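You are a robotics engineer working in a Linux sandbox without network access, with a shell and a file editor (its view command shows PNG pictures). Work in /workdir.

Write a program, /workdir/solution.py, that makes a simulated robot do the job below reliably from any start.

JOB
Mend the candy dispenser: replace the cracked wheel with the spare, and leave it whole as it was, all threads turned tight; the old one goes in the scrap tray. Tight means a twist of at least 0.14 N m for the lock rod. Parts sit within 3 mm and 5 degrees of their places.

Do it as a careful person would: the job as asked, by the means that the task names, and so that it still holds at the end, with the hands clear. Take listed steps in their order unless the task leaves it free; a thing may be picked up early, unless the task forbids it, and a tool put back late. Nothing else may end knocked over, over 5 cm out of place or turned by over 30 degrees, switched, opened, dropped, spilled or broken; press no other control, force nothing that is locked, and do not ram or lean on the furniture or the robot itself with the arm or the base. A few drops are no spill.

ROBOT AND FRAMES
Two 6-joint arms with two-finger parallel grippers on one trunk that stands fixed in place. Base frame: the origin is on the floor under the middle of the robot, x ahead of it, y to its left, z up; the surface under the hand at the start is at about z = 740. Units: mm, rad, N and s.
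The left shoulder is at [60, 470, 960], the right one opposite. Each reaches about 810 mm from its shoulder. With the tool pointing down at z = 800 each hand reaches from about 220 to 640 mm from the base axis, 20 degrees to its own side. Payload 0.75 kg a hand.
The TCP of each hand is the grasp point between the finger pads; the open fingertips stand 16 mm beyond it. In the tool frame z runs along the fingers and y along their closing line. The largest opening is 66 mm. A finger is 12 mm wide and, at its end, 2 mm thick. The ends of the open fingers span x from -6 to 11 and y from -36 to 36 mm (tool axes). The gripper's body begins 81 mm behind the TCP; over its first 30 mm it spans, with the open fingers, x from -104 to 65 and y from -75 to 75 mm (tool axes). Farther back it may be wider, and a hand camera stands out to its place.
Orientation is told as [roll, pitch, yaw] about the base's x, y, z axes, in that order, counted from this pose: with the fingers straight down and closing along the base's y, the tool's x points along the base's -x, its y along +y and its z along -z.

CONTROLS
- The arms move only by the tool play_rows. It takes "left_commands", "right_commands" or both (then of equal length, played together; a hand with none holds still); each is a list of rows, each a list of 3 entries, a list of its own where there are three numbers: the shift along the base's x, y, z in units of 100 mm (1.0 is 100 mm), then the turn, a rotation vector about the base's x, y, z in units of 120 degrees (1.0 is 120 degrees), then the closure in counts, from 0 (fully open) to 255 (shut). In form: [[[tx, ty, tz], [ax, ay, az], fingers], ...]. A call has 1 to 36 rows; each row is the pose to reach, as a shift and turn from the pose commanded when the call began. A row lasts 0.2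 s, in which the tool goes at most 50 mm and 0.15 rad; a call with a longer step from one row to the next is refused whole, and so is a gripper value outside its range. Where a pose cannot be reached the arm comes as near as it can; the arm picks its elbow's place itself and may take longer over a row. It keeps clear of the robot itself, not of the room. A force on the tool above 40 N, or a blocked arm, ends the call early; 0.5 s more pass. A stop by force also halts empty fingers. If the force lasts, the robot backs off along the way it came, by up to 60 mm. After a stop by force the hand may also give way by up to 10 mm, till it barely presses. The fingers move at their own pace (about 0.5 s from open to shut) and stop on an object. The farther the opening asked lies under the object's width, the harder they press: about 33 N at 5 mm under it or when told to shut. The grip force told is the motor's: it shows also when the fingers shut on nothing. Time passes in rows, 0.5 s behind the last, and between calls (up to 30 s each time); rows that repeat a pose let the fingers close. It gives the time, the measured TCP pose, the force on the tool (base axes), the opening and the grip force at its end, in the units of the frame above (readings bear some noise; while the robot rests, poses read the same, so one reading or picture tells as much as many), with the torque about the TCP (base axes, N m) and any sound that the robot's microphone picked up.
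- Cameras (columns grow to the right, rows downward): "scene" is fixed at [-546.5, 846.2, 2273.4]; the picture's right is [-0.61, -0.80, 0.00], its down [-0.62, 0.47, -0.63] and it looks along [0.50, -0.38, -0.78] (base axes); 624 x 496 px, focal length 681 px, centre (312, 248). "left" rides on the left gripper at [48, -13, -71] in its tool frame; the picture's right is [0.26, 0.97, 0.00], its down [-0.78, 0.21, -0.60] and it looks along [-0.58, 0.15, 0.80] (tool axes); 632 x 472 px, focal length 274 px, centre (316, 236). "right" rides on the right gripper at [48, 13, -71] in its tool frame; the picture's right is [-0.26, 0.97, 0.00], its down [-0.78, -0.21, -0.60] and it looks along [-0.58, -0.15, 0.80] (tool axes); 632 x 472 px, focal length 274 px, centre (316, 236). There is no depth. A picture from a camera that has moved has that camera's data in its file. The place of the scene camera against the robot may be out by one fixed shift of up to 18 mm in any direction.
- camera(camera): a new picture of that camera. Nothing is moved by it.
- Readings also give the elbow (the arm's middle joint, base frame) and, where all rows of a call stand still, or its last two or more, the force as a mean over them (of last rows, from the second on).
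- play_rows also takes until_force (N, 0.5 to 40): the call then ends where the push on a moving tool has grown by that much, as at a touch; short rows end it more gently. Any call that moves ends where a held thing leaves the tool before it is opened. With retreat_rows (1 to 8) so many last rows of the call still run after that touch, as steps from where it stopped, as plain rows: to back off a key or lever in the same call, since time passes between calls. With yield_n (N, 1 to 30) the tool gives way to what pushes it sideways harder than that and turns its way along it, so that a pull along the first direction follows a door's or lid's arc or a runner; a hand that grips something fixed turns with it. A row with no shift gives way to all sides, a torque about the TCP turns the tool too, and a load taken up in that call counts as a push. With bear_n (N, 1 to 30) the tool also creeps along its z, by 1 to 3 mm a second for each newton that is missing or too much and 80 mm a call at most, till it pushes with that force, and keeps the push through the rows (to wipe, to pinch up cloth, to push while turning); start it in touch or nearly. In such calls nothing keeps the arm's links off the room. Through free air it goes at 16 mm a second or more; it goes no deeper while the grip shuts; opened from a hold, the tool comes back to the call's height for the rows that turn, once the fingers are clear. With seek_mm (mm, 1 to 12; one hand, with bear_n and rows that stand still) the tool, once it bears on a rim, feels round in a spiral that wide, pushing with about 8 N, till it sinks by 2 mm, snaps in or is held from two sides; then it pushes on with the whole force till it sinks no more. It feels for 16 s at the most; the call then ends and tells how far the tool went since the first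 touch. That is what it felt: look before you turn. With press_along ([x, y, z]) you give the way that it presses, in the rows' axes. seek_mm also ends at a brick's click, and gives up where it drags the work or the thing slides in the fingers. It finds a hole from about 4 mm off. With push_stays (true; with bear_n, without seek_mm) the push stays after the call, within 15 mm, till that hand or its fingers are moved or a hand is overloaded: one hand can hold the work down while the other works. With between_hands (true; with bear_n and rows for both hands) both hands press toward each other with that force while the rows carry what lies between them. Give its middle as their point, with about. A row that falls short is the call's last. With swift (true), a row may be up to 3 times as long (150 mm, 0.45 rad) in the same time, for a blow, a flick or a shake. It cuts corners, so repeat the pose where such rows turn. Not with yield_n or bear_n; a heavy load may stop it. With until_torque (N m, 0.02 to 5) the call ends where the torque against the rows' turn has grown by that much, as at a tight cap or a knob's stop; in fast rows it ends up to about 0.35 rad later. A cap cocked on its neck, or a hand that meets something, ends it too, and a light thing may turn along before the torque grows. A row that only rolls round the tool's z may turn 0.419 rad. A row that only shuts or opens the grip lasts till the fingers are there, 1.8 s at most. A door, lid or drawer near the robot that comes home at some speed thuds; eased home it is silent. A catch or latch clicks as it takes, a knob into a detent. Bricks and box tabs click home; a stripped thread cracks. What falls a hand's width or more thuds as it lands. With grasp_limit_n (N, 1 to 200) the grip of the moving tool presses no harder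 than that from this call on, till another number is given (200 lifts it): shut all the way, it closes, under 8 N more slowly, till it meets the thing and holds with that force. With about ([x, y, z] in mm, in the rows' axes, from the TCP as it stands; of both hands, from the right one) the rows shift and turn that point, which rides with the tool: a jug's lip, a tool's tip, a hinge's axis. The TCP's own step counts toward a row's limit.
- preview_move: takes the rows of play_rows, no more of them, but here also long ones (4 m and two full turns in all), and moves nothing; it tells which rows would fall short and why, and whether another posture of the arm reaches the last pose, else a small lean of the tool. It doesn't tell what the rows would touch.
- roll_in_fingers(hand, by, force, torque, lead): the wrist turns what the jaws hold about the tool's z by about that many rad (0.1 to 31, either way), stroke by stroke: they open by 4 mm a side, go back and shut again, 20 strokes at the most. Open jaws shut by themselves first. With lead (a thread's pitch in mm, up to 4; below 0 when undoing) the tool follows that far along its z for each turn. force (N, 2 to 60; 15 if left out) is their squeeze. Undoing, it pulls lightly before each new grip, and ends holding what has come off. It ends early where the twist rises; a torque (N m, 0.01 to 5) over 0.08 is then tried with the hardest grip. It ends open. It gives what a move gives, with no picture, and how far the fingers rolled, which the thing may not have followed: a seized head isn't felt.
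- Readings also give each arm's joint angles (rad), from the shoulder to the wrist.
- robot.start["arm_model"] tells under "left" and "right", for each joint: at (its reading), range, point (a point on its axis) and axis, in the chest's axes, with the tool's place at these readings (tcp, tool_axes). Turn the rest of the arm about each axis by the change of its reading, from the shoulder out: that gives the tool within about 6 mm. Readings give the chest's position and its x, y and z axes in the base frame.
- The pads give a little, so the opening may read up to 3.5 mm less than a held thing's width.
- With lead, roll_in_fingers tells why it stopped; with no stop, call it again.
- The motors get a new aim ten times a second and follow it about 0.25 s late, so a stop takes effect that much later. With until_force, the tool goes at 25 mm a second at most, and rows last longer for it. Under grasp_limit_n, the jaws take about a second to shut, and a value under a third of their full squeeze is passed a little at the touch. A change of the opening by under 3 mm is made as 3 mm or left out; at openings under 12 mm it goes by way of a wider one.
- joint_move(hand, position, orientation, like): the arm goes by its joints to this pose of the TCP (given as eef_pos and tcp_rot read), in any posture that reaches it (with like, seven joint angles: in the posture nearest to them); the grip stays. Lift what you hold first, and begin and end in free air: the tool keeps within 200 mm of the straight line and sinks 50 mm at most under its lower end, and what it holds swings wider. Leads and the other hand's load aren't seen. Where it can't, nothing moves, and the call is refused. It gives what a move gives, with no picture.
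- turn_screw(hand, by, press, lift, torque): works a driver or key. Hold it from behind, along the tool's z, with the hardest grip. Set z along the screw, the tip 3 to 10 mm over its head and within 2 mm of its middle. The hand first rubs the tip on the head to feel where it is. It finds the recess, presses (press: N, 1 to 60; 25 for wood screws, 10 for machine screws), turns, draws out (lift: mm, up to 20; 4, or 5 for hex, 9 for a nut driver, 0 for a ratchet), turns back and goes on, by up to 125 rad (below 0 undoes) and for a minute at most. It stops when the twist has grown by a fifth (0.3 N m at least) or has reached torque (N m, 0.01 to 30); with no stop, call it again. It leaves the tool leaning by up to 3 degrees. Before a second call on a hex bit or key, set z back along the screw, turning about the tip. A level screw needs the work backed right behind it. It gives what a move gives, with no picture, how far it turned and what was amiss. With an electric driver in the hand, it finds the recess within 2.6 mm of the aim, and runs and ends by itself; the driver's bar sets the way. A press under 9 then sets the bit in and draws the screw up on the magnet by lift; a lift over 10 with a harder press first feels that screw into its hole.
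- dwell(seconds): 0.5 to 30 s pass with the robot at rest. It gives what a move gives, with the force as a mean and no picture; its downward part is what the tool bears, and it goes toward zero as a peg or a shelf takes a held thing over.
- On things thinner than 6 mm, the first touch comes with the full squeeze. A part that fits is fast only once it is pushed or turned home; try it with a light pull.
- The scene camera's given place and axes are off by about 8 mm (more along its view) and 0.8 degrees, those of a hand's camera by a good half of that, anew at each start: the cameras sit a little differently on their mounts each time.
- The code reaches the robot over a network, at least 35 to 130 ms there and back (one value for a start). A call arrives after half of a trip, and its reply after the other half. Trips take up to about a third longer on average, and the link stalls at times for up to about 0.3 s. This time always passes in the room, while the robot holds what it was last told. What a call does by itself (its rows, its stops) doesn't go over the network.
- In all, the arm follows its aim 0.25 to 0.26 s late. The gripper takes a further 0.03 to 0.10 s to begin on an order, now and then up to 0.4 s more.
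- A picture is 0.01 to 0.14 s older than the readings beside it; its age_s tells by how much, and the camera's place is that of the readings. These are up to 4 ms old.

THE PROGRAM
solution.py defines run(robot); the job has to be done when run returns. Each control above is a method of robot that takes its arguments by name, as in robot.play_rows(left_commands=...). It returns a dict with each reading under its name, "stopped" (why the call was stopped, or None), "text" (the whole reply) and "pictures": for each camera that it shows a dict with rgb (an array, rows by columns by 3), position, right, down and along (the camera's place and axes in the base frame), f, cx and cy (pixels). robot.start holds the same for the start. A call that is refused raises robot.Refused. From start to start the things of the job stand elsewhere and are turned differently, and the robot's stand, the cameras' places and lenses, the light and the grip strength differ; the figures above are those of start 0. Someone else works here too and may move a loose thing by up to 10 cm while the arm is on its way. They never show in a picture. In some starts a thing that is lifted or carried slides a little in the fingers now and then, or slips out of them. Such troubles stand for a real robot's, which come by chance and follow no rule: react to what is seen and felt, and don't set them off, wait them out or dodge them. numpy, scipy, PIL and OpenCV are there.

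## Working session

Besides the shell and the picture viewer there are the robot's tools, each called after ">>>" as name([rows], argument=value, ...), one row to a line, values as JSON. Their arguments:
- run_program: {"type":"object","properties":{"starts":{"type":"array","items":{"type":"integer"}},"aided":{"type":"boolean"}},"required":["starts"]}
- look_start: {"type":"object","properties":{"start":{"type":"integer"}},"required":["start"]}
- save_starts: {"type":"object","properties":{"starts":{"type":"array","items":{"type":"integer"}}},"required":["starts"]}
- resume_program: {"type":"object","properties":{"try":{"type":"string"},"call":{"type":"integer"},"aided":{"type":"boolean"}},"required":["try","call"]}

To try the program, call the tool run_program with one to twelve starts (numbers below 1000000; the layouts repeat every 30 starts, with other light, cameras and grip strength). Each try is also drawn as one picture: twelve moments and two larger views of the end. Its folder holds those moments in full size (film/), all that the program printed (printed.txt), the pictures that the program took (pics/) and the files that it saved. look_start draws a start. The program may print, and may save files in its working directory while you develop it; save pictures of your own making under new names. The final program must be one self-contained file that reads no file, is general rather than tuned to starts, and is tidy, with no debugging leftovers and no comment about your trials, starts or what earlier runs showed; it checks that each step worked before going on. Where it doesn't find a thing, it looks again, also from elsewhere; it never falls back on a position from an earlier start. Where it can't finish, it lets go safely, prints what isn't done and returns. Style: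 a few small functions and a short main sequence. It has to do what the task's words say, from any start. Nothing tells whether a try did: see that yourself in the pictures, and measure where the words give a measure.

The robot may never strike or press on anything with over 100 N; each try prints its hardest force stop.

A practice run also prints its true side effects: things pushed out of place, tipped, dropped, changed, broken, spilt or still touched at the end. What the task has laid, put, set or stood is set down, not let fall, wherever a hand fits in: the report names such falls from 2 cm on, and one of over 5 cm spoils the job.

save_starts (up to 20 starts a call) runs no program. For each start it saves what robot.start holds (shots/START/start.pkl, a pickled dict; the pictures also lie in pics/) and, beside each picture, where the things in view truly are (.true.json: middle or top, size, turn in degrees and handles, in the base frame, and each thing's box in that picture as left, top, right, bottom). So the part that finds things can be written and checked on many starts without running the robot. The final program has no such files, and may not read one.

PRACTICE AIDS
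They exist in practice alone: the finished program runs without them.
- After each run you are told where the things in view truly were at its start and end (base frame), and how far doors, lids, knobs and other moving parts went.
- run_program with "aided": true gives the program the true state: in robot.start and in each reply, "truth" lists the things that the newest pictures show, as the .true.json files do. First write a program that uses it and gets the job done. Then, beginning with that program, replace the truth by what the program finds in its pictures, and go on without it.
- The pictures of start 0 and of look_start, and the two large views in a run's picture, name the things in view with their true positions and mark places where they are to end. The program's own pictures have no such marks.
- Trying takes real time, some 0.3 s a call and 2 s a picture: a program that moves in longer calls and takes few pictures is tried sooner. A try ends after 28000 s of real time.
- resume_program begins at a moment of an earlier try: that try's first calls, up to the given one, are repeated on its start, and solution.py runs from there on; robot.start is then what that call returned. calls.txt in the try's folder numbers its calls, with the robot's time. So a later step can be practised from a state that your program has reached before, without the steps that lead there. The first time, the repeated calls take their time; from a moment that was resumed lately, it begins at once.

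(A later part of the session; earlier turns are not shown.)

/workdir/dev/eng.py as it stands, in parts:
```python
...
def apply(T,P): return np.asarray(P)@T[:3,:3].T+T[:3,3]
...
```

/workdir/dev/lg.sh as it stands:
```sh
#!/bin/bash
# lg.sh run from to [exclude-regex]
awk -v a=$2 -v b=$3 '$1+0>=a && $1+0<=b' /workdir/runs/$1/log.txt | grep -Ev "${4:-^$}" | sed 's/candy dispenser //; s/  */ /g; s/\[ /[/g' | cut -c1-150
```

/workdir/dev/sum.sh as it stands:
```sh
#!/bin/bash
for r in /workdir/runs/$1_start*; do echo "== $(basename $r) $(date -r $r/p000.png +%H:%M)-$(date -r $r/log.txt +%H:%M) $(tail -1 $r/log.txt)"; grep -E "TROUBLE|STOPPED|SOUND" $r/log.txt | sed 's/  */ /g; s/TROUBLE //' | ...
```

>>> run_program(starts=[0,1,2,3,5,8,16,29,6,7,9,10], aided=true)

```text
start 0: the program ran to its end; ended at 702 s after 331 calls; force stops 0; side effects: none; picture: runs/033_start0/film.png
truly, at the start (base frame, mm): candy dispenser base middle [297.0, 203.0, 802.0], turned -29.0 degrees; spare middle [267.0, -77.0, 751.0], turned 164.0 degrees; brush disc middle [302.0, 212.0, 843.0], turned -29.0 degrees; candy dispenser globe middle [302.0, 212.0, 876.0], turned -29.0 degrees; candy dispenser lid middle [302.0, 212.0, 926.0], turned -29.0 degrees; lock rod middle [302.0, 212.0, 908.0], turned -29.0 degrees; cracked wheel middle [302.0, 212.0, 821.0], turned -29.0 degrees; scrap tray top [462.0, -177.0, 744.0], turned -106.0 degrees; leaflet middle [561.0, 453.0, 873.0], turned -74.0 degrees; scrap tray middle [462.0, -177.0, 753.0], turned -106.0 degrees
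truly, at the end (base frame, mm): candy dispenser base middle [297.0, 203.0, 802.0], turned -29.0 degrees; spare middle [267.0, -77.0, 751.0], turned 164.0 degrees; brush disc middle [473.0, 142.0, 749.0], turned -29.0 degrees; candy dispenser globe middle [289.0, 601.0, 782.0], turned 57.0 degrees; candy dispenser lid middle [312.0, 421.0, 754.0], turned 1.0 degrees; lock rod middle [312.0, 420.0, 790.0], turned -93.0 degrees; cracked wheel middle [464.0, -177.0, 755.0], turned -61.0 degrees; scrap tray top [462.0, -177.0, 744.0], turned -106.0 degrees; leaflet middle [561.0, 453.0, 873.0], turned -74.0 degrees
Stopped, as the cracked wheel is not to be seen. Not done: scrap the cracked wheel, put in the spare wheel, put back the brush disc, put back the globe, put back the lid, tighten the lock rod

start 1: the program ran to its end; ended at 729 s after 329 calls; force stops 0; side effects: none; picture: runs/033_start1/film.png
truly, at the start (base frame, mm): candy dispenser base middle [477.0, 149.0, 802.0], turned -81.0 degrees; spare middle [289.0, -22.0, 751.0], turned 43.0 degrees; brush disc middle [487.0, 150.0, 843.0], turned -81.0 degrees; candy dispenser globe middle [487.0, 150.0, 876.0], turned -81.0 degrees; candy dispenser lid middle [487.0, 150.0, 926.0], turned -81.0 degrees; lock rod middle [487.0, 150.0, 908.0], turned -81.0 degrees; scrap tray top [565.0, -246.0, 744.0], turned -99.0 degrees
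truly, at the end (base frame, mm): candy dispenser base middle [477.0, 149.0, 802.0], turned -81.0 degrees; spare middle [289.0, -22.0, 751.0], turned 43.0 degrees; brush disc middle [319.0, 289.0, 749.0], turned -81.0 degrees; candy dispenser globe middle [335.0, 467.0, 782.0], turned -49.0 degrees; candy dispenser lid middle [477.0, 352.0, 754.0], turned -50.0 degrees; lock rod middle [477.0, 351.0, 790.0], turned -142.0 degrees; cracked wheel middle [564.0, -240.0, 755.0], turned -160.0 degrees; scrap tray top [565.0, -246.0, 744.0], turned -99.0 degrees
Stopped, as the cracked wheel is not to be seen. Not done: scrap the cracked wheel, put in the spare wheel, put back the brush disc, put back the globe, put back the lid, tighten the lock rod

start 2: the program ran to its end; ended at 345 s after 172 calls; force stops 0; side effects: none; picture: runs/033_start2/film.png
truly, at the start (base frame, mm): candy dispenser base middle [410.0, 57.0, 802.0], turned -113.0 degrees; spare middle [365.0, -155.0, 751.0], turned -28.0 degrees; brush disc middle [420.0, 53.0, 843.0], turned -113.0 degrees; candy dispenser globe middle [420.0, 53.0, 876.0], turned -113.0 degrees; candy dispenser lid middle [420.0, 53.0, 926.0], turned -113.0 degrees; lock rod middle [420.0, 53.0, 908.0], turned -113.0 degrees; cracked wheel middle [420.0, 53.0, 821.0], turned -113.0 degrees; scrap tray top [457.0, -329.0, 744.0], turned -125.0 degrees; leaflet middle [684.0, 213.0, 873.0], turned -107.0 degrees; scrap tray middle [457.0, -329.0, 753.0], turned -125.0 degrees
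truly, at the end (base frame, mm): candy dispenser base middle [417.0, 2.0, 802.0], turned 39.0 degrees; spare middle [365.0, -155.0, 751.0], turned -28.0 degrees; brush disc middle [411.0, 10.0, 843.0], turned 39.0 degrees; candy dispenser globe middle [412.0, 8.0, 876.0], turned 39.0 degrees; candy dispenser lid middle [412.0, 7.0, 926.0], turned 43.0 degrees; lock rod middle [412.0, 8.0, 914.0], turned 52.0 degrees; scrap tray top [457.0, -329.0, 744.0], turned -125.0 degrees; scrap tray middle [457.0, -329.0, 753.0], turned -125.0 degrees
Stopped, as the knob is not to be seen. Not done: take off the lid, take off the globe, take out the brush disc, scrap the cracked wheel, put in the spare wheel, put back the brush disc, put back the globe, put back the lid, tighten the lock rod

start 3: the program ran to its end; ended at 721 s after 334 calls; force stops 0; side effects: none; picture: runs/033_start3/film.png
truly, at the start (base frame, mm): candy dispenser base middle [261.0, 113.0, 802.0], turned -143.0 degrees; spare middle [461.0, 97.0, 751.0], turned 143.0 degrees; brush disc middle [267.0, 105.0, 843.0], turned -143.0 degrees; candy dispenser globe middle [267.0, 105.0, 876.0], turned -143.0 degrees; candy dispenser lid middle [267.0, 105.0, 926.0], turned -143.0 degrees; lock rod middle [267.0, 105.0, 908.0], turned -143.0 degrees; cracked wheel middle [267.0, 105.0, 821.0], turned -143.0 degrees; scrap tray top [298.0, -206.0, 744.0], turned -79.0 degrees; scrap tray middle [298.0, -206.0, 753.0], turned -79.0 degrees; leaflet middle [721.0, 215.0, 873.0], turned -93.0 degrees
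truly, at the end (base frame, mm): candy dispenser base middle [261.0, 114.0, 802.0], turned -140.0 degrees; spare middle [461.0, 97.0, 751.0], turned 143.0 degrees; brush disc middle [501.0, 396.0, 749.0], turned -170.0 degrees; candy dispenser globe middle [321.0, 438.0, 782.0], turned -83.0 degrees; candy dispenser lid middle [400.0, 257.0, 754.0], turned -111.0 degrees; lock rod middle [400.0, 257.0, 790.0], turned 65.0 degrees; cracked wheel middle [296.0, -203.0, 755.0], turned 177.0 degrees; scrap tray top [298.0, -206.0, 744.0], turned -79.0 degrees; scrap tray middle [298.0, -206.0, 753.0], turned -79.0 degrees
Stopped, as the cracked wheel is not to be seen. Not done: scrap the cracked wheel, put in the spare wheel, put back the brush disc, put back the globe, put back the lid, tighten the lock rod

start 5: the program ran to its end; ended at 725 s after 337 calls; force stops 0; side effects: none; picture: runs/033_start5/film.png
truly, at the start (base frame, mm): candy dispenser base middle [459.0, 148.0, 802.0], turned -91.0 degrees; spare middle [437.0, -26.0, 751.0], turned -53.0 degrees; brush disc middle [470.0, 148.0, 843.0], turned -91.0 degrees; candy dispenser globe middle [470.0, 148.0, 876.0], turned -91.0 degrees; candy dispenser lid middle [470.0, 148.0, 926.0], turned -91.0 degrees; lock rod middle [470.0, 148.0, 908.0], turned -91.0 degrees; cracked wheel middle [470.0, 148.0, 821.0], turned -91.0 degrees; scrap tray top [531.0, -240.0, 744.0], turned -93.0 degrees; scrap tray middle [531.0, -240.0, 753.0], turned -93.0 degrees
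truly, at the end (base frame, mm): candy dispenser base middle [459.0, 148.0, 802.0], turned -91.0 degrees; spare middle [437.0, -26.0, 751.0], turned -53.0 degrees; brush disc middle [359.0, 600.0, 749.0], turned -31.0 degrees; candy dispenser globe middle [518.0, 526.0, 782.0], turned -62.0 degrees; candy dispenser lid middle [460.0, 346.0, 754.0], turned -60.0 degrees; lock rod middle [460.0, 347.0, 790.0], turned -152.0 degrees; cracked wheel middle [533.0, -240.0, 755.0], turned -124.0 degrees; scrap tray top [531.0, -240.0, 744.0], turned -93.0 degrees
Stopped, as the cracked wheel is not to be seen. Not done: scrap the cracked wheel, put in the spare wheel, put back the brush disc, put back the globe, put back the lid, tighten the lock rod

start 8: the program ran to its end; ended at 801 s after 369 calls; force stops 0; side effects: none; picture: runs/033_start8/film.png
truly, at the start (base frame, mm): candy dispenser base middle [435.0, 114.0, 802.0], turned -40.0 degrees; spare middle [264.0, -8.0, 751.0], turned 9.0 degrees; brush disc middle [442.0, 122.0, 843.0], turned -40.0 degrees; candy dispenser globe middle [442.0, 122.0, 876.0], turned -40.0 degrees; candy dispenser lid middle [442.0, 122.0, 926.0], turned -40.0 degrees; lock rod middle [442.0, 122.0, 908.0], turned -40.0 degrees; cracked wheel middle [442.0, 122.0, 821.0], turned -40.0 degrees; scrap tray top [475.0, -148.0, 744.0], turned -109.0 degrees; scrap tray middle [475.0, -148.0, 753.0], turned -109.0 degrees
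truly, at the end (base frame, mm): candy dispenser base middle [435.0, 114.0, 802.0], turned -40.0 degrees; spare middle [264.0, -8.0, 751.0], turned 9.0 degrees; brush disc middle [296.0, 265.0, 749.0], turned -40.0 degrees; candy dispenser globe middle [315.0, 445.0, 782.0], turned 22.0 degrees; candy dispenser lid middle [458.0, 326.0, 754.0], turned -9.0 degrees; lock rod middle [457.0, 326.0, 790.0], turned 163.0 degrees; cracked wheel middle [479.0, -155.0, 755.0], turned -94.0 degrees; scrap tray top [476.0, -149.0, 744.0], turned -109.0 degrees
Stopped, as the cracked wheel is not to be seen. Not done: scrap the cracked wheel, put in the spare wheel, put back the brush disc, put back the globe, put back the lid, tighten the lock rod

start 16: the program ran to its end; ended at 704 s after 333 calls; force stops 1, the hardest at 40 N; side effects: none; picture: runs/033_start16/film.png
truly, at the start (base frame, mm): candy dispenser base middle [383.0, 72.0, 802.0], turned -84.0 degrees; spare middle [222.0, 15.0, 751.0], turned -135.0 degrees; brush disc middle [394.0, 73.0, 843.0], turned -84.0 degrees; candy dispenser globe middle [394.0, 73.0, 876.0], turned -84.0 degrees; candy dispenser lid middle [394.0, 73.0, 926.0], turned -84.0 degrees; lock rod middle [394.0, 73.0, 908.0], turned -84.0 degrees; cracked wheel middle [394.0, 73.0, 821.0], turned -84.0 degrees; scrap tray top [352.0, -244.0, 744.0], turned -117.0 degrees; scrap tray middle [352.0, -244.0, 753.0], turned -117.0 degrees
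truly, at the end (base frame, mm): candy dispenser base middle [384.0, 73.0, 802.0], turned -83.0 degrees; spare middle [222.0, 15.0, 751.0], turned -135.0 degrees; brush disc middle [301.0, 417.0, 749.0], turned -23.0 degrees; candy dispenser globe middle [504.0, 438.0, 782.0], turned -19.0 degrees; candy dispenser lid middle [399.0, 273.0, 754.0], turned -54.0 degrees; lock rod middle [398.0, 274.0, 790.0], turned -146.0 degrees; cracked wheel middle [348.0, -237.0, 755.0], turned -102.0 degrees; scrap tray top [352.0, -244.0, 744.0], turned -117.0 degrees; scrap tray middle [352.0, -244.0, 753.0], turned -117.0 degrees
Stopped, as the cracked wheel is not to be seen. Not done: scrap the cracked wheel, put in the spare wheel, put back the brush disc, put back the globe, put back the lid, tighten the lock rod

start 29: the program ran to its end; ended at 734 s after 331 calls; force stops 0; side effects: none; picture: runs/033_start29/film.png
truly, at the start (base frame, mm): candy dispenser base middle [327.0, 3.0, 802.0], turned -82.0 degrees; spare middle [339.0, -205.0, 751.0], turned -59.0 degrees; brush disc middle [337.0, 4.0, 843.0], turned -82.0 degrees; candy dispenser globe middle [337.0, 4.0, 876.0], turned -82.0 degrees; candy dispenser lid middle [337.0, 4.0, 926.0], turned -82.0 degrees; lock rod middle [337.0, 4.0, 908.0], turned -82.0 degrees; cracked wheel middle [337.0, 4.0, 821.0], turned -82.0 degrees; scrap tray top [525.0, -209.0, 744.0], turned -56.0 degrees; scrap tray middle [525.0, -209.0, 753.0], turned -56.0 degrees; leaflet middle [603.0, 190.0, 873.0], turned -102.0 degrees
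truly, at the end (base frame, mm): candy dispenser base middle [328.0, 5.0, 802.0], turned -75.0 degrees; spare middle [339.0, -205.0, 751.0], turned -59.0 degrees; brush disc middle [415.0, 447.0, 749.0], turned -15.0 degrees; candy dispenser globe middle [339.0, 286.0, 782.0], turned -107.0 degrees; candy dispenser lid middle [379.0, -368.0, 754.0], turned -106.0 degrees; lock rod middle [378.0, -368.0, 790.0], turned 158.0 degrees; cracked wheel middle [527.0, -206.0, 755.0], turned -24.0 degrees; scrap tray top [525.0, -209.0, 744.0], turned -56.0 degrees
Stopped, as the cracked wheel is not to be seen. Not done: scrap the cracked wheel, put in the spare wheel, put back the brush disc, put back the globe, put back the lid, tighten the lock rod

start 6: the program ran to its end; ended at 719 s after 337 calls; force stops 0; side effects: none; picture: runs/033_start6/film.png
truly, at the start (base frame, mm): candy dispenser base middle [392.0, 219.0, 802.0], turned -41.0 degrees; spare middle [345.0, -25.0, 751.0], turned -52.0 degrees; brush disc middle [399.0, 227.0, 843.0], turned -41.0 degrees; candy dispenser globe middle [399.0, 227.0, 876.0], turned -41.0 degrees; candy dispenser lid middle [399.0, 227.0, 926.0], turned -41.0 degrees; lock rod middle [399.0, 227.0, 908.0], turned -41.0 degrees; cracked wheel middle [399.0, 227.0, 821.0], turned -41.0 degrees; scrap tray top [581.0, -250.0, 744.0], turned -95.0 degrees; leaflet middle [741.0, 296.0, 873.0], turned -89.0 degrees
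truly, at the end (base frame, mm): candy dispenser base middle [392.0, 219.0, 802.0], turned -41.0 degrees; spare middle [345.0, -25.0, 751.0], turned -52.0 degrees; brush disc middle [552.0, 574.0, 749.0], turned 19.0 degrees; candy dispenser globe middle [374.0, 516.0, 782.0], turned -8.0 degrees; candy dispenser lid middle [512.0, 395.0, 754.0], turned -11.0 degrees; lock rod middle [511.0, 396.0, 790.0], turned -102.0 degrees; cracked wheel middle [587.0, -252.0, 755.0], turned -64.0 degrees; scrap tray top [581.0, -250.0, 744.0], turned -95.0 degrees
Stopped, as the cracked wheel is not to be seen. Not done: scrap the cracked wheel, put in the spare wheel, put back the brush disc, put back the globe, put back the lid, tighten the lock rod

start 7: the program ran to its end; ended at 706 s after 333 calls; force stops 0; side effects: none; picture: runs/033_start7/film.png
truly, at the start (base frame, mm): candy dispenser base middle [395.0, 148.0, 802.0], turned -152.0 degrees; spare middle [419.0, -62.0, 751.0], turned 155.0 degrees; brush disc middle [400.0, 139.0, 843.0], turned -152.0 degrees; candy dispenser globe middle [400.0, 139.0, 876.0], turned -152.0 degrees; candy dispenser lid middle [400.0, 139.0, 926.0], turned -152.0 degrees; lock rod middle [400.0, 139.0, 908.0], turned -152.0 degrees; cracked wheel middle [400.0, 139.0, 821.0], turned -152.0 degrees; scrap tray top [377.0, -264.0, 744.0], turned -79.0 degrees; scrap tray middle [377.0, -264.0, 753.0], turned -79.0 degrees
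truly, at the end (base frame, mm): candy dispenser base middle [395.0, 148.0, 802.0], turned -152.0 degrees; spare middle [419.0, -62.0, 751.0], turned 155.0 degrees; brush disc middle [397.0, 482.0, 749.0], turned -123.0 degrees; candy dispenser globe middle [299.0, 320.0, 782.0], turned -119.0 degrees; candy dispenser lid middle [479.0, 321.0, 754.0], turned -123.0 degrees; lock rod middle [478.0, 322.0, 790.0], turned 146.0 degrees; cracked wheel middle [381.0, -252.0, 755.0], turned 145.0 degrees; scrap tray top [377.0, -264.0, 744.0], turned -79.0 degrees; scrap tray middle [377.0, -264.0, 753.0], turned -79.0 degrees
Stopped, as the cracked wheel is not to be seen. Not done: scrap the cracked wheel, put in the spare wheel, put back the brush disc, put back the globe, put back the lid, tighten the lock rod

start 9: the program ran to its end; ended at 722 s after 332 calls; force stops 0; side effects: none; picture: runs/033_start9/film.png
truly, at the start (base frame, mm): candy dispenser base middle [426.0, 134.0, 802.0], turned -122.0 degrees; spare middle [453.0, -98.0, 751.0], turned -68.0 degrees; brush disc middle [435.0, 128.0, 843.0], turned -122.0 degrees; candy dispenser globe middle [435.0, 128.0, 876.0], turned -122.0 degrees; candy dispenser lid middle [435.0, 128.0, 926.0], turned -122.0 degrees; lock rod middle [435.0, 128.0, 908.0], turned -122.0 degrees; scrap tray top [566.0, -248.0, 744.0], turned -96.0 degrees
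truly, at the end (base frame, mm): candy dispenser base middle [426.0, 134.0, 802.0], turned -121.0 degrees; spare middle [453.0, -98.0, 751.0], turned -68.0 degrees; brush disc middle [571.0, 566.0, 749.0], turned -91.0 degrees; candy dispenser globe middle [388.0, 509.0, 782.0], turned -95.0 degrees; candy dispenser lid middle [443.0, 329.0, 754.0], turned -91.0 degrees; lock rod middle [442.0, 328.0, 790.0], turned 175.0 degrees; cracked wheel middle [567.0, -248.0, 755.0], turned -49.0 degrees; scrap tray top [566.0, -248.0, 744.0], turned -96.0 degrees
Stopped, as the cracked wheel is not to be seen. Not done: scrap the cracked wheel, put in the spare wheel, put back the brush disc, put back the globe, put back the lid, tighten the lock rod

start 10: the program ran to its end; ended at 808 s after 374 calls; force stops 0; side effects: none; picture: runs/033_start10/film.png
truly, at the start (base frame, mm): candy dispenser base middle [406.0, 192.0, 802.0], turned -86.0 degrees; spare middle [233.0, 76.0, 751.0], turned -37.0 degrees; brush disc middle [416.0, 193.0, 843.0], turned -86.0 degrees; candy dispenser globe middle [416.0, 193.0, 876.0], turned -86.0 degrees; candy dispenser lid middle [416.0, 193.0, 926.0], turned -86.0 degrees; lock rod middle [416.0, 193.0, 908.0], turned -86.0 degrees; cracked wheel middle [416.0, 193.0, 821.0], turned -86.0 degrees; scrap tray top [306.0, -210.0, 744.0], turned -91.0 degrees; scrap tray middle [306.0, -210.0, 753.0], turned -91.0 degrees
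truly, at the end (base frame, mm): candy dispenser base middle [406.0, 192.0, 802.0], turned -86.0 degrees; spare middle [233.0, 76.0, 751.0], turned -37.0 degrees; brush disc middle [577.0, 639.0, 749.0], turned -25.0 degrees; candy dispenser globe middle [417.0, 560.0, 782.0], turned -54.0 degrees; candy dispenser lid middle [337.0, 380.0, 754.0], turned -57.0 degrees; lock rod middle [337.0, 379.0, 790.0], turned 124.0 degrees; cracked wheel middle [284.0, -208.0, 755.0], turned -114.0 degrees; scrap tray top [302.0, -209.0, 744.0], turned -91.0 degrees; scrap tray middle [302.0, -209.0, 753.0], turned -91.0 degrees
Stopped, as the cracked wheel is not to be seen. Not done: scrap the cracked wheel, put in the spare wheel, put back the brush disc, put back the globe, put back the lid, tighten the lock rod
```

```bash
cd /workdir; dev/sum.sh 033 5; dev/lg.sh 033_start2 24 130 'PIC' | head -150
```

```text
== 033_start0 06:40-07:01 331  702.3  END cpu 72.090610647
173 383.6 the cracked wheel is not to be seen;205 446.2 the cracked wheel is not to be seen;236 511.1 the cracked wheel is not to be seen;268 574.3 the cracked wheel is not to be seen;300 638.8 the cracked wheel is not to be seen;
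== 033_start1 06:40-07:01 329  729.1  END cpu 71.907857476
171 396.1 the cracked wheel is not to be seen;203 461.5 the cracked wheel is not to be seen;234 529.0 the cracked wheel is not to be seen;266 595.8 the cracked wheel is not to be seen;298 662.2 the cracked wheel is not to be seen;
== 033_start10 06:40-07:04 374  808.3  END cpu 80.104203941
181 412.0 the cracked wheel is not to be seen;213 473.8 the cracked wheel is not to be seen;245 538.6 the cracked wheel is not to be seen;278 604.5 the cracked wheel is not to be seen;338 728.0 the cracked wheel is not to be seen;
== 033_start16 06:41-07:01 333  703.5  END cpu 65.116613503
 89 196.9 the globe is no longer where it was;121 263.8 STOPPED stopped in row 2 (left hand): the force on the tool ;155 346.6 STOPPED stopped in row 6 (right hand): the held thing left t;155 346.6 stopped in row 6 (right hand): the held thing left the tool;;205 450.5 the cracked wheel is not to be seen;
== 033_start2 06:40-06:55 172  344.9  END cpu 16.27536352
 71 157.1 STOPPED stopped in row 7 (left hand): the held thing left th; 89 190.1 the rod still holds the lid;111 232.4 STOPPED stopped in row 7 (left hand): the held thing left th;127 261.3 the rod still holds the lid;145 297.0 STOPPED stopped in row 11 (left hand): the held thing left t;
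== 033_start29 06:40-07:02 331  733.4  END cpu 71.330247427
173 411.8 the cracked wheel is not to be seen;205 476.2 the cracked wheel is not to be seen;236 541.1 the cracked wheel is not to be seen;268 605.2 the cracked wheel is not to be seen;300 669.1 the cracked wheel is not to be seen;
== 033_start3 06:40-07:03 334  720.6  END cpu 69.254516193
176 405.9 the cracked wheel is not to be seen;208 468.8 the cracked wheel is not to be seen;239 533.7 the cracked wheel is not to be seen;271 596.8 the cracked wheel is not to be seen;303 659.4 the cracked wheel is not to be seen;
== 033_start5 06:40-07:02 337  725.3  END cpu 72.960984611
179 401.3 the cracked wheel is not to be seen;211 465.6 the cracked wheel is not to be seen;242 530.6 the cracked wheel is not to be seen;274 596.8 the cracked wheel is not to be seen;306 661.0 the cracked wheel is not to be seen;
== 033_start6 06:41-07:02 337  718.6  END cpu 70.933956312
179 397.0 the cracked wheel is not to be seen;211 462.0 the cracked wheel is not to be seen;242 524.5 the cracked wheel is not to be seen;274 591.1 the cracked wheel is not to be seen;306 655.4 the cracked wheel is not to be seen;
== 033_start7 06:41-07:01 333  705.9  END cpu 75.25054149
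171 380.5 the cracked wheel is not to be seen;203 443.9 the cracked wheel is not to be seen;235 507.3 the cracked wheel is not to be seen;268 574.5 the cracked wheel is not to be seen;301 638.6 the cracked wheel is not to be seen;
== 033_start8 06:40-07:05 369  801.4  END cpu 76.049382769
180 412.0 the cracked wheel is not to be seen;212 475.5 the cracked wheel is not to be seen;270 599.9 the cracked wheel is not to be seen;303 667.2 the cracked wheel is not to be seen;335 733.6 the cracked wheel is not to be seen;
== 033_start9 06:41-07:02 332  722.2  END cpu 70.89084904
174 398.1 the cracked wheel is not to be seen;206 463.2 the cracked wheel is not to be seen;237 527.9 the cracked wheel is not to be seen;269 593.5 the cracked wheel is not to be seen;301 659.0 the cracked wheel is not to be seen;
 24 46.7 fit LID (0.32 [339.9 146.3 912.4][1.8 -0.6]y0.1) d [-0.1 1.3 0.4] c0.44
 24 46.7 fit LID (0.18 [371.8 206.6 910.6][-0.1 -0.2]y0.1) d [-3.2 1.6 -1.4] c0.31
 24 46.7 fit LID (0.40 [496. 250.7 912.6][0.3 0.6]y0.1) d [1. 0.7 0.6] c0.28
 24 46.7 fit WHEEL_WHITE (0.33 [618.2 221.4 739.2][-0.6 -0.3]y-5.4) d [-1.8 -3.6 -0.8] c0.35
 24 46.7 fit WHEEL_WHITE (0.35 [645.9 322.7 741.9][0.5 -0.6]y-82.1) d [0.9 -2.3 1.9] c0.37
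 24 46.7 fit WHEEL_WHITE (0.44 [709.3 410.8 738.7][-0.5 -0.9]y-49.9) d [-0.7 -4.2 -1.3] c0.27
 24 46.7 fit TRAY (0.29 [446.9 109.6 740.3][-0.2 0.1]y-5.2) d [-3.1 4.6 0.3] c0.54
 24 46.7 fit TRAY (0.23 [435.2 120.9 739.5][0.1 -0. ]y89.2) d [-14.8 15.9 -0.5] c0.54
 24 46.7 fit TRAY (0.12 [339.8 708.3 740.7][-0.1 -0.1]y38.8) d [4.8 -11.7 0.7] c0.45
 24 46.7 fit TRAY (0.13 [313.6 732.4 739.6][0.2 0.2]y124.4) d [-21.4 12.4 -0.4] c0.50
 24 46.7 fit TRAY (0.14 [408.8 711. 740.4][-0.1 0.1]y-40.6) d [8.8 -9. 0.4] c0.47
 24 46.7 fit TRAY (0.12 [415.1 714.1 740.3][0.2 -0.1]y46.4) d [15.1 -5.9 0.3] c0.47
 25 51.1 go 10 [229. 470.8 1069.8][-0. 0.2]y-0.2 miss [-1. 0.8 -0.2]
 26 51.1 fit LID (0.16 [139.1 614.3 913.6][0.3 0.3]y0.1) d [4.1 4.3 1.6] c0.42
 26 51.1 fit LID (0.00 [295. 210. 912.][0. 0.]y0.1) d [0. 0. 0.] c0.36
 26 51.1 fit LID (0.35 [480.9 393.4 911.3][-0.8 0. ]y0.1) d [0.9 -1.6 -0.7] c0.35
 26 51.1 fit WHEEL_WHITE (0.10 [216.7 829.5 744.2][0.3 0. ]y-27.5) d [1.7 4.5 4.2] c0.32
 26 51.1 fit WHEEL_WHITE (0.11 [217.7 667.7 744.6][0. 0.5]y19.6) d [2.7 7.7 4.6] c0.21
 26 51.1 fit WHEEL_WHITE (0.19 [456. 147.4 738.5][0.1 -0.2]y-47.5) d [1. 2.4 -1.5] c0.26
 26 51.1 fit TRAY (0.40 [118.7 714.1 739.9][0.1 0. ]y90.3) d [-21.3 -5.9 -0.1] c0.48
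 26 51.1 fit TRAY (0.35 [109.7 704.4 739.7][-0.4 -0. ]y179.5) d [-30.3 -15.6 -0.3] c0.49
 26 51.1 fit TRAY (0.36 [302.1 705.1 739.2][0.5 -0. ]y-13.0) d [-12.9 -24.9 -0.8] c0.52
 26 51.1 fit TRAY (0.36 [320.7 765.3 740.7][-0.2 0.1]y90.1) d [5.7 35.3 0.7] c0.31
 26 51.1 fit TRAY (1.00 [117.6 852.6 740.1][-0. 0.]y90.4) d [-7.4 2.6 0.1] c0.44
 26 51.1 fit TRAY (1.00 [107.6 842.8 739.8][0.1 -0. ]y-179.5) d [-17.4 -7.2 -0.2] c0.46
 26 51.1 survey -> (lid scrap tray spare wheel)
 26 51.1 take_off_lid 
 26 51.1 knob_rise 
 26 51.1 locate left lid 
 27 58.6 go 23 [394.7 71.1 1029.7][-0. -0.1]y-49.9 miss [-1.2 -1.1 -0.3]
 28 58.6 fit LID (0.95 [412.1 52. 913.2][0.4 0.2]y0.1) d [0. -1.2 1.2] c1.00
 29 61.9 go 8 [413.5 51.5 996.4][0. 0.2]y-49.7 miss [-0.4 -0.9 -0.6]
 30 61.9 fit LID (0.98 [414. 52.7 912.5][0. -0.1]y-0.2) d [0.1 0.2 0.5] c0.96
 30 61.9 fit KNOB (0.96 [414.4 52.1 939.9][-0. -0.1]y-21.6) d [0.1 -0. -0.3] c0.79
 30 61.9 fit KNOB (0.98 [414.5 52.1 939.8][-0. -0.1]y22.4) d [0.1 -0. -0.4] c0.79
 30 61.9 fit KNOB (0.98 [414.4 52.2 940.1][-0. -0.1]y-21.5) d [0. 0. -3.1] c0.79
 30 61.9 fit KNOB (0.98 [414.4 52.2 939.9][-0. -0.1]y22.3) d [0.1 0. -3.3] c0.79
 30 61.9 fit KNOB (0.96 [414.3 52.2 940.3][-0. -0.1]y-20.2) d [-0.1 0.1 -5.9] c0.79
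 30 61.9 fit KNOB (0.96 [414.3 52.2 940.1][-0. -0.1]y22.2) d [-0. 0.1 -6.1] c0.79
 30 61.9 knob_rise -> (-0.43 [414.5 52.1 939.8][-0. -0.1]y22.4)
 31 64.5 go 7 [414.6 52. 963.5][0.1 -0. ]y-45.5 miss [0.1 -0.1 2.7]
 32 65.8 jaws 48.5 48.0 [414.4 52.2 960.7][-0.1 0. ]y-45.3
 33 67.8 twist 2.36 at 2.259 mz 0.04 w 48.0 [415.1 52.4 963.2][0.2 0. ]y179.8
 34 69.4 jaws 0 30.4 [415.1 52.4 963.2][0.3 0. ]y179.7
 35 72.7 TRUE lock rod [420. 53. 909. 156. 0.]
 35 72.7 twist -4.71 at -2.442 mz -0.04 w 30.4 [414.6 51.6 964.1][0.2 -0. ]y89.1
 36 74.3 TRUE lock rod [420. 53. 909. 157. 0.]
 36 74.3 jaws 48.5 48.4 [414.6 51.6 964.1][0.2 0. ]y89.6
 37 77.5 twist 4.71 at 2.256 mz 0.03 w 48.4 [414.6 51.4 960. ][0.1 0. ]y179.9
 38 79.0 TRUE lock rod [420. 53. 909. 156. 0.]
 38 79.0 jaws 0 30.5 [414.4 52.3 960. ][-0.1 0.2]y179.7
 39 82.2 TRUE lock rod [420. 53. 909. 66. 0.]
 39 82.2 twist -4.71 at -2.446 mz -0.07 w 30.5 [414.4 52. 961. ][-0.1 0.1]y89.4
 40 83.8 jaws 48.5 48.5 [414.6 51.9 965.8][0.1 -0.1]y89.4
 41 87.0 twist 4.71 at 2.259 mz -0.01 w 48.5 [415.2 52.1 963.3][0.3 0. ]y179.8
 42 88.5 jaws 0 30.5 [415.2 52.1 963.3][0.3 0. ]y179.7
 43 91.7 TRUE lock rod [420. 53. 910. -24. 0.]
 43 91.7 twist -4.71 at -2.445 mz -0.01 w 30.5 [414.1 51.2 964.2][0.1 0. ]y89.2
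 44 93.1 jaws 48.5 48.5 [414.2 51.2 964.2][0.1 0. ]y89.4
 45 96.3 twist 4.71 at 2.261 mz 0.01 w 48.5 [414.6 51.3 964.2][0.1 -0. ]y179.7
 46 97.8 jaws 0 30.5 [414.9 51.8 964.4][0.1 0. ]y179.5
 47 101.0 TRUE lock rod [420. 53. 911. -115. 0.]
 47 101.0 twist -4.71 at -2.440 mz -0.09 w 30.5 [414.5 51.9 965.2][0.2 -0. ]y89.0
 48 102.6 TRUE lock rod [420. 53. 911. -114. 0.]
 48 102.6 jaws 48.5 48.5 [414.5 51.9 965.2][0.2 0. ]y89.5
 49 105.8 twist 4.71 at 2.257 mz 0.0 w 48.5 [414.7 52.2 966. ][0.2 0. ]y179.9
 50 107.4 TRUE lock rod [420. 53. 911. -115. 0.]
 50 107.4 jaws 0 30.5 [414.8 52.2 966. ][0.3 0. ]y179.7
 51 110.6 TRUE lock rod [420. 53. 912. 155. 0.]
 51 110.6 twist -4.71 at -2.441 mz -0.05 w 30.5 [414. 52.1 966.8][0.2 0.1]y89.0
 52 112.1 jaws 48.5 48.5 [414.3 51.6 967.9][0.4 0. ]y89.4
 53 115.3 twist 4.71 at 2.260 mz 0.02 w 48.5 [413.7 52.1 963.8][0.1 0. ]y179.7
 54 116.9 jaws 0 30.6 [413.6 52.3 963.9][0.1 0.1]y179.7
 55 120.1 TRUE lock rod [420. 53. 912. 65. 0.]
 55 120.1 twist -4.71 at -2.441 mz -0.04 w 30.5 [414.6 52.8 965. ][-0.4 0.4]y89.2
 56 121.6 jaws 48.5 48.5 [414.8 52.4 965.6][-0.2 0.2]y89.4
 57 124.8 twist 4.71 at 2.256 mz 0.04 w 48.5 [414.9 51.8 964.2][-0.1 0.4]y179.9
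 58 126.4 jaws 0 30.5 [415. 52. 963.8][-0.1 0.4]y179.7
 59 129.6 TRUE lock rod [420. 53. 913. -25. 0.]
 59 129.6 twist -4.71 at -2.443 mz -0.07 w 30.5 [414.5 51.8 964.6][-0.1 0.1]y89.2
 60 131.2 jaws 48.5 48.5 [414.1 52.3 965.9][-0.1 0.2]y89.5
 61 134.3 twist 4.71 at 2.258 mz 0.01 w 48.5 [414.3 52.6 964.5][0. 0.3]y179.8
 62 135.9 jaws 0 30.6 [414.3 52.2 964.6][0.1 0.2]y179.7
 63 139.1 TRUE lock rod [420. 53. 914. -115. 0.]
 63 139.1 twist -4.71 at -2.441 mz -0.05 w 30.5 [414.3 52.3 964.9][-0.1 0.1]y89.1
 64 140.7 TRUE lock rod [420. 53. 913. -115. 0.]
 64 140.7 jaws 48.5 48.5 [414.7 51.8 962.9][-0.1 0.1]y89.4
 65 144.0 twist 4.71 at 2.257 mz 0.02 w 48.5 [414.7 52.7 964.5][0. 0.3]y179.9
 66 145.6 TRUE lock rod [420. 53. 914. -114. 1.]
 66 145.6 jaws 0 30.5 [414.7 52.7 964.5][-0. 0.3]y179.7
 67 148.8 TRUE lock rod [420. 53. 917. 155. 1.]
 67 148.8 twist -4.71 at -2.445 mz 0.01 w 30.5 [414.9 52.2 968.2][0.1 0. ]y89.4
 68 150.4 TRUE lock rod [420. 53. 914. 155. 0.]
 68 150.4 jaws 48.5 48.5 [414.9 52.2 968.2][0.1 0. ]y89.4
 69 153.6 twist 4.71 at 2.262 mz 0.04 w 48.5 [415. 52.1 969.9][0.2 0. ]y179.6
 70 155.2 TRUE lock rod [420. 53. 913. 155. 0.]
 70 155.2 jaws 0 30.5 [415.3 51.9 969.9][0.3 -0. ]y179.6
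 71 157.1 STOPPED stopped in row 7 (left hand): the held thing left the tool; the commanded pose is now the measured one
 71 157.1 TRUE base [404. 33. 802. -67. 0.]
 71 157.1 TRUE brush disc [414. 37. 843. -66. 0.]
 71 157.1 TRUE globe [414. 36. 876. -67. 0.]
 71 157.1 TRUE lid [414. 36. 926. -66. 0.]
 71 157.1 TRUE lock rod [414. 37. 913. 146. 0.]
 72 158.1 TRUE brush disc [414. 36. 843. -66. 0.]
 72 158.1 TRUE globe [414. 35. 876. -67. 0.]
 72 158.1 TRUE lock rod [414. 37. 914. 145. 0.]
 72 158.1 twist -4.71 at 0.321 mz 0.0 w 0.0 [417.8 55. 972.2][0.5 0.1]y-68.8
 73 159.9 TRUE base [398. 30. 805. -66. 6.]
 73 159.9 TRUE brush disc [404. 32. 847. -66. 6.]
 73 159.9 TRUE globe [401. 30. 880. -66. 6.]
 73 159.9 TRUE lid [396. 28. 930. -66. 6.]
 73 159.9 TRUE lock rod [398. 29. 917. 152. 6.]
 73 159.9 jaws 48.5 48.5 [418.5 55. 977. ][1.1 -0.4]y-69.0
 74 162.1 TRUE base [403. 33. 802. -66. 0.]
 74 162.1 TRUE brush disc [412. 38. 843. -65. 0.]
 74 162.1 TRUE globe [412. 37. 876. -67. 0.]
 74 162.1 TRUE lid [413. 37. 926. -65. 0.]
 74 162.1 TRUE lock rod [413. 37. 913. 153. 0.]
 74 162.1 go 5 [414.6 51.2 1025.2][2. -1.8]y-70.7 miss [-3.9 -3.8 13.2]
 74 162.1 set_aside lid 
 74 162.1 locate left lid 
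 75 164.9 go 8 [396.8 67.8 1043.9][1.3 -1.3]y-51.3 miss [-1.4 -3.4 13.9]
 76 166.3 jaws 66.0 65.9 [395.3 65.8 1054.6][2.3 -2.1]y-52.2
 77 166.3 fit LID (0.98 [407.5 36.2 911.8][0. 0.]y-0.2) d [-1.8 -0.9 -0.2] c1.00
 77 166.3 plan left lid <1350> <1350> 
 77 166.3 plan -> ([1.1 -2.8 34. ][0. -0.]y-67.5 [440. 240. 740.][0. 0.]y30.3)
 77 166.3 pick left lid [1.1 -2.8 34. ][0. -0.]y-67.5 
 78 169.3 go 7 [387.7 51.7 1053.1][0.7 -1.3]y-68.8 miss [-21.4 18.1 5.3]
 79 169.3 fit LID (0.97 [407.9 36. 912. ][-0. -0.1]y0.3) d [0.1 -0.3 -0. ] c1.00
 80 170.8 jaws 56.7 56.9 [385.3 49.8 1064.4][1.4 -2.6]y-69.6
 81 173.6 go 7 [407. 30.4 987.1][0.9 -0.8]y-68.4 miss [-2. -2.6 6.2]
 82 176.4 go 8 [407.1 30.7 958.8][1.1 -1.5]y-68.2 miss [-2. -2.4 12.8]
 83 178.0 go 3 [407.8 31.3 970.9][0.7 -0.8]y-67.8 miss [-1.3 -1.8 10. ]
 84 180.3 go 6 [408.5 32.8 944.9][0.1 0.1]y-67.4 miss [-0.5 -0.3 -1. ]
 85 181.7 TRUE lid [413. 37. 926. -66. 0.]
 85 181.7 jaws 0 37.1 [408.7 32.5 945. ][0.1 -0. ]y-67.8
 86 183.7 TRUE lid [412. 38. 932. -66. 0.]
 86 183.7 TRUE lock rod [413. 38. 914. 153. 0.]
 86 183.7 go 4 [407.3 33. 951.5][-0.2 0.6]y-67.9 miss [-1.4 0.5 -8.5]
 87 185.5 TRUE brush disc [413. 38. 843. -65. 0.]
 87 185.5 TRUE globe [412. 36. 876. -67. 0.]
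 87 185.5 TRUE lid [413. 37. 932. -66. 1.]
 87 185.5 TRUE lock rod [413. 37. 913. 153. 0.]
 87 185.5 go 3 [408.4 32.2 951. ][0.5 -0.5]y-67.9 miss [-0.3 -0.3 6. ]
 88 186.9 TRUE lid [413. 37. 926. -66. 0.]
 88 186.9 jaws 56.7 57.1 [408.7 31.4 954.2][0.8 -1.1]y-68.2
 89 190.1 go 9 [387.9 56.2 1074.5][2.1 -2.7]y-68.6 miss [-19.4 22.9 18.3]
 89 190.1 TROUBLE the rod still holds the lid
 89 190.1 recover the rod still holds the lid 
 90 191.4 jaws 66.0 66.0 [386.8 57.4 1093. ][3.4 -4.3]y-68.9
```

```bash
cd /workdir; dev/lg.sh 033_start2 99 115 'PIC|fit' | head -50; echo; dev/lg.sh 033_start2 138 147 'PIC|fit' | head -30; echo; dev/lg.sh 033_start16 112 128 'PIC' 
```

```text
 99 206.3 go 3 [408.3 35.8 965.1][-0.1 0.1]y-50.4 miss [1. -0.7 -1.1]
100 207.7 jaws 48.5 48.0 [409.4 35.5 965.5][0. -0.3]y-50.2
101 209.7 twist 2.36 at 2.320 mz 0.04 w 48.0 [409.9 36.3 963.6][-0. -0.1]y175.4
102 211.3 jaws 0 30.5 [409.7 36.5 963.8][-0.1 0.1]y175.1
103 214.7 TRUE brush disc [413. 37. 843. -65. 0.]
103 214.7 TRUE globe [414. 37. 876. -67. 0.]
103 214.7 TRUE lid [415. 38. 926. -65. 0.]
103 214.7 TRUE lock rod [415. 38. 916. 62. 2.]
103 214.7 twist -4.71 at -2.381 mz -0.02 w 30.5 [409. 36.5 966. ][-0. -0.2]y84.7
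104 216.2 TRUE lock rod [415. 37. 913. 65. 0.]
104 216.2 jaws 48.5 48.5 [409.5 36.4 967.5][0.1 -0.2]y84.9
105 219.4 twist 4.71 at 2.323 mz 0.05 w 48.5 [409.3 36.5 965.3][0.1 0. ]y175.1
106 221.0 TRUE lock rod [414. 38. 916. 62. 1.]
106 221.0 jaws 0 30.4 [408.7 36.7 966.8][0.1 0.2]y175.1
107 224.1 TRUE lock rod [415. 38. 915. -29. 1.]
107 224.1 twist -4.71 at -2.382 mz -0.04 w 30.4 [409.1 36.4 966.1][0.1 0. ]y84.7
108 225.7 TRUE lid [413. 38. 926. -65. 0.]
108 225.7 TRUE lock rod [413. 37. 914. -29. 0.]
108 225.7 jaws 48.5 48.4 [408.7 36.5 967.3][-0. 0.1]y85.0
109 228.9 twist 4.71 at 2.317 mz 0.03 w 48.4 [409. 36. 970.4][0.1 -0.3]y175.5
110 230.5 TRUE globe [414. 38. 876. -67. 0.]
110 230.5 TRUE lock rod [413. 37. 913. -29. 0.]
110 230.5 jaws 0 30.5 [409.3 36.3 970.2][0.2 -0.2]y175.1
111 232.4 STOPPED stopped in row 7 (left hand): the held thing left the tool; the commanded pose is now the measured one
111 232.4 TRUE base [400. 17. 802. -38. 0.]
111 232.4 TRUE brush disc [406. 25. 843. -37. 0.]
111 232.4 TRUE globe [406. 26. 876. -39. 0.]
111 232.4 TRUE lid [405. 26. 926. -38. 0.]
111 232.4 TRUE lock rod [406. 26. 913. -44. 0.]
112 233.4 TRUE lock rod [406. 25. 913. -47. 0.]
112 233.4 twist -4.71 at 0.424 mz 0.02 w 0.0 [413.3 40.1 974.6][0.8 -0.3]y-75.6
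113 235.2 TRUE base [397. 15. 804. -38. 3.]
113 235.2 TRUE brush disc [402. 20. 845. -37. 3.]
113 235.2 TRUE globe [401. 19. 878. -39. 3.]
113 235.2 TRUE lid [399. 17. 928. -38. 3.]
113 235.2 TRUE lock rod [400. 18. 916. -7. 3.]
113 235.2 jaws 48.5 48.5 [413.7 39.3 977.6][0.8 -0.8]y-75.9
114 237.3 TRUE base [400. 17. 802. -38. 0.]
114 237.3 TRUE brush disc [406. 25. 843. -38. 0.]
114 237.3 TRUE globe [406. 26. 876. -38. 0.]
114 237.3 TRUE lid [405. 25. 926. -35. 0.]
114 237.3 TRUE lock rod [406. 25. 913. -5. 0.]
114 237.3 go 5 [407.7 43.3 1037.4][2.7 -3.5]y-76.2 miss [-5.9 4. 24.8]
114 237.3 set_aside lid 
114 237.3 locate left lid 
115 240.4 go 9 [390.7 53.6 1044.8][1.7 -1.1]y-51.8 miss [-0.7 -2.2 14.8]

138 280.8 jaws 48.5 48.0 [400.5 26.3 957.2][-0.7 0.9]y-69.1
139 282.8 twist 2.36 at 2.656 mz 0.02 w 48.0 [400.4 26.6 957.6][-0.8 1. ]y155.8
140 284.4 TRUE brush disc [407. 26. 843. -38. 0.]
140 284.4 TRUE lid [406. 26. 926. -35. 0.]
140 284.4 jaws 0 30.5 [399.6 25.2 958. ][-0.6 0.7]y155.7
141 287.6 TRUE globe [406. 27. 876. -38. 0.]
141 287.6 TRUE lid [405. 27. 926. -35. 0.]
141 287.6 TRUE lock rod [405. 27. 917. -95. 2.]
141 287.6 twist -4.71 at -2.048 mz -0.04 w 30.5 [400.7 26.6 961.6][-0.7 0.6]y65.3
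142 289.1 TRUE lid [405. 28. 926. -35. 0.]
142 289.1 TRUE lock rod [404. 28. 914. -94. 1.]
142 289.1 jaws 48.5 48.5 [400.8 26.8 959.4][-0.7 0.7]y65.7
143 292.3 twist 4.71 at 2.655 mz 0.05 w 48.5 [400.7 27. 959. ][-0.8 0.7]y155.9
144 293.9 TRUE lock rod [405. 29. 914. -94. 1.]
144 293.9 jaws 0 30.5 [401.3 27.4 959.3][-0.8 0.9]y155.9
145 297.0 STOPPED stopped in row 11 (left hand): the held thing left the tool; the commanded pose is now the measured one
145 297.0 TRUE base [420. 4. 805. 38. 4.]
145 297.0 TRUE brush disc [416. 14. 845. 38. 4.]
145 297.0 TRUE globe [418. 15. 878. 39. 4.]
145 297.0 TRUE lid [421. 18. 928. 42. 4.]
145 297.0 TRUE lock rod [419. 17. 916. -6. 4.]
146 298.0 TRUE base [421. 5. 806. 38. 5.]
146 298.0 TRUE brush disc [418. 16. 846. 38. 5.]
146 298.0 TRUE globe [421. 18. 879. 39. 5.]
146 298.0 TRUE lid [424. 21. 929. 42. 5.]
146 298.0 TRUE lock rod [423. 19. 917. -6. 5.]
146 298.0 twist -4.71 at -1.477 mz 0.0 w 0.0 [398.5 23.7 976.4][-0.1 -0.7]y32.3
147 299.8 TRUE base [426. 0. 808. 39. 8.]
147 299.8 TRUE brush disc [425. 8. 850. 39. 8.]
147 299.8 TRUE globe [430. 8. 882. 39. 8.]

112 246.4 go 10 [398. 77.1 887.3][-0.2 -0.1]y-59.7 miss [-0.8 0.6 -0.9]
113 246.4 fit DISC_BRIGHT (0.94 [397. 79.3 833.7][-0.1 0.1]y-82.1) d [-0.2 0.1 -0.3] c0.99
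114 247.9 jaws 41.3 41.1 [397.3 77.9 887.3][-0.3 0.1]y-59.7
115 250.2 go 6 [397.4 77.2 855.8][-0.3 0. ]y-59.9 miss [-0.8 0.2 -0. ]
116 251.6 TRUE brush disc [393. 74. 844. -83. 0.]
116 251.6 jaws 0 21.3 [398.1 78.2 855.9][-0.4 0.1]y-59.7
116 251.6 set_down left [300. 420. 740.][0. 0.]y-21.9 
117 259.5 TRUE brush disc [301. 416. 780. -22. 0.]
118 260.3 go 33 [302.4 420.5 791.7][-0.6 -0.6]y0.8 miss [0.6 0. -0.4]
119 260.3 fit DISC_GREY (0.95 [300. 420.3 770.1][0.5 0.2]y-21.1) d [-0.5 0.4 0.5] c0.80
120 262.9 TRUE brush disc [301. 415. 749. -23. 0.]
120 262.9 go 8 [302.6 419.8 760.5][-0.3 -0.5]y0.3 miss [0.3 -0.3 2.9]
121 263.8 STOPPED stopped in row 2 (left hand): the force on the tool passed its limit at 40 N (the readings are from after the stop); the commanded p
121 263.8 TRUE brush disc [301. 417. 749. -23. 0.]
121 263.8 jaws 41.3 38.4 [303.5 420.2 759.4][-0.1 -0.4]y0.3
122 266.0 go 5 [306.7 419.5 793.7][0.7 -0.6]y0.4 miss [3.1 -0.9 2.3]
122 266.0 scrap cracked wheel 
122 266.0 set_aside cracked wheel {'handover': True}
122 266.0 locate left cracked wheel 
123 272.8 go 27 [383.6 98. 943.9][0.3 -0.5]y-48.7 miss [3.2 -0.5 2.9]
124 274.1 jaws 66.0 65.4 [383.8 97.6 943.9][0.2 -0.7]y-48.8
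125 274.1 fit BASE (0.92 [397.2 80.2 739.2][0.1 -0.2]y-82.1) d [0.4 0.7 -0.8] c0.99
125 274.1 fit WHEEL_BRIGHT (0.82 [397. 80. 809.9][-0.1 0.1]y37.3) d [-0.6 0.3 -0.1] c0.59
125 274.1 plan left cracked wheel <396> <396> 
125 274.1 plan -> ([1.1 -2.8 26. ][0. -0.]y-67.5 [300. -60. 740.][0. 0.]y37.3)
125 274.1 pick left cracked wheel [1.1 -2.8 26. ][0. -0.]y-67.5 
126 278.1 go 11 [400. 77.9 868.6][0.4 -0.3]y-30.2 miss [0.5 -0.6 0.7]
127 278.1 fit BASE (0.99 [397.8 80. 739.8][0. -0.]y-82.1) d [0.3 0.3 -0.2] c0.96
127 278.1 fit WHEEL_BRIGHT (0.80 [397.4 80. 809.6][-0.1 0.1]y37.9) d [-0.5 0.1 -0.4] c0.56
128 279.8 jaws 41.3 41.4 [400.4 77.7 868.7][0.5 -0.3]y-30.2
```

```bash
cd /workdir; for r in runs/033_start* runs/032_start*; do echo -n "$(basename $r): "; grep -E "twist -4.71" $r/log.txt | head -10 | sed 's/.*w [0-9.]* \[//; s/\].*//' | awk '{printf "%.1f ", $3}'; grep -m1 "knob_rise ->" $r/log.txt | awk '{print $5}'; echo -n "      "; awk '/set_aside/{exit} /TRUE lock rod/' $r/log.txt | sed 's/.*\[//' | awk '{printf "%d ", $3-900}'; echo; done
```

```text
033_start0: 960.6 961.5 962.3 962.6 963.4 964.1 964.8 965.3 965.4 (-0.25
      8 9 9 10 11 12 12 12 13 14 13 14 14 13 
033_start1: 961.3 965.3 965.8 965.7 967.4 968.2 969.2 970.4 970.5 (-0.22
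      8 9 9 9 10 10 11 11 12 12 12 12 13 13 13 14 14 15 14 13 
033_start10: 961.2 961.8 962.2 962.9 963.6 964.5 964.8 965.2 965.7 966.7 (-0.51
      8 9 9 9 9 9 10 11 11 12 12 12 12 13 13 13 14 13 14 14 13 14 14 13 
033_start16: 964.4 965.5 966.3 966.5 967.3 968.2 968.4 970.4 970.9 (-0.25
      8 9 9 9 9 10 11 12 12 13 14 13 14 15 13 
033_start2: 964.1 961.0 964.2 965.2 966.8 965.0 964.6 964.9 968.2 972.2 (-0.43
      8 9 9 9 9 10 11 11 11 12 12 13 14 13 14 17 14 13 13 14 17 13 
033_start29: 959.8 960.7 963.5 963.8 963.9 966.0 965.7 967.5 968.9 (-0.08
      8 8 9 9 10 10 11 12 12 13 14 13 14 14 13 
033_start3: 962.2 962.7 963.2 964.0 964.7 965.4 966.1 966.6 967.6 967.6 (-0.34
      8 8 9 9 9 10 11 12 12 13 14 13 14 15 13 14 13 
033_start5: 961.0 963.4 964.4 964.8 965.0 966.5 966.7 966.2 968.2 (0.02
      8 9 9 10 11 12 12 13 14 13 14 14 13 
033_start6: 961.0 961.6 962.4 963.0 963.6 964.2 964.9 965.8 965.9 (-0.23
      8 9 9 10 10 11 11 12 12 13 13 14 13 14 14 13 
033_start7: 962.5 962.8 964.5 965.4 966.6 966.7 967.5 968.4 968.9 (-0.30
      8 9 9 10 11 12 12 12 12 13 13 14 13 14 14 13 
033_start8: 963.1 966.2 966.5 967.3 968.1 969.5 970.0 970.5 971.7 972.7 (-0.34
      8 9 9 10 11 12 12 13 14 13 14 14 14 14 14 13 
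033_start9: 961.6 962.2 962.0 962.8 963.7 964.4 964.9 965.4 965.9 (-0.19
      8 9 9 10 11 12 12 12 13 14 13 14 14 13 
032_start0: 962.1 962.8 963.3 964.0 964.7 965.4 966.2 966.4 966.7 (-0.27
      8 9 9 9 10 10 10 11 12 12 13 14 13 14 14 13 
032_start1: 962.2 964.6 967.8 967.6 967.8 969.3 968.9 969.5 972.8 (-0.15
      8 9 9 10 11 12 12 13 14 13 14 16 13 
032_start16: 963.8 965.7 966.2 966.7 967.5 968.1 969.5 970.7 970.7 (0.02
      8 9 9 10 10 10 11 12 12 12 13 13 14 13 14 14 13 
032_start2: 965.5 967.6 965.7 970.4 969.5 972.6 970.8 968.2 969.5 (-0.20
      8 9 9 9 10 10 11 11 12 12 13 13 13 14 13 14 14 14 
032_start29:       8 
032_start3: 962.1 962.8 963.4 964.1 964.8 965.3 966.0 966.5 967.3 (-0.30
      8 9 9 10 11 12 12 12 13 13 14 13 14 14 13 
032_start5: 961.0 961.1 962.9 964.2 964.8 965.9 965.9 967.0 967.9 (-0.23
      8 9 9 9 9 10 11 12 12 13 14 13 14 14 13 
032_start8: 961.7 962.5 963.3 964.1 964.8 965.3 966.3 967.4 968.5 969.1 (-0.34
      8 9 9 10 11 12 12 13 14 13 14 14 13 14 14 13 
```

```bash
cd /workdir; sed -n '119,122p' runs/033_start16/calls.txt | cut -c1-400; cat > solution.py <<'E'
import numpy as np
from scipy.spatial.transform import Rotation as R
def run(robot):
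    L=open('log.txt','w'); r=robot.start
    def say(r,tag):
        t={x['name'].split()[-1]:x for x in r.get('truth',[]) if 'centre' in x}
        print(tag,r['left_eef_pos'],r['left_tcp_rot'],r['left_width'],r['left_wrist_torque'],r['left_ft_force'],[(k,t[k]['centre'],t[k]['yaw'],t[k]['tilt']) for k in ('rod','base') if k in t],r.get('stopped'),file=L,flush=True)
    say(r,'s'); print(r['text'][:1500],file=L)
    ax=R.from_euler('xyz',r['left_tcp_rot']).apply([0,0,1])
    for i in range(22):
        r=robot.play_rows(left_commands=[[[0,0,0],(ax*.1/np.radians(120)).tolist(),255]]*2); say(r,i)
E
```

```text
119 260.3 s camera
120 262.9 s play_rows
121 263.8 s play_rows
122 266.0 s play_rows
```

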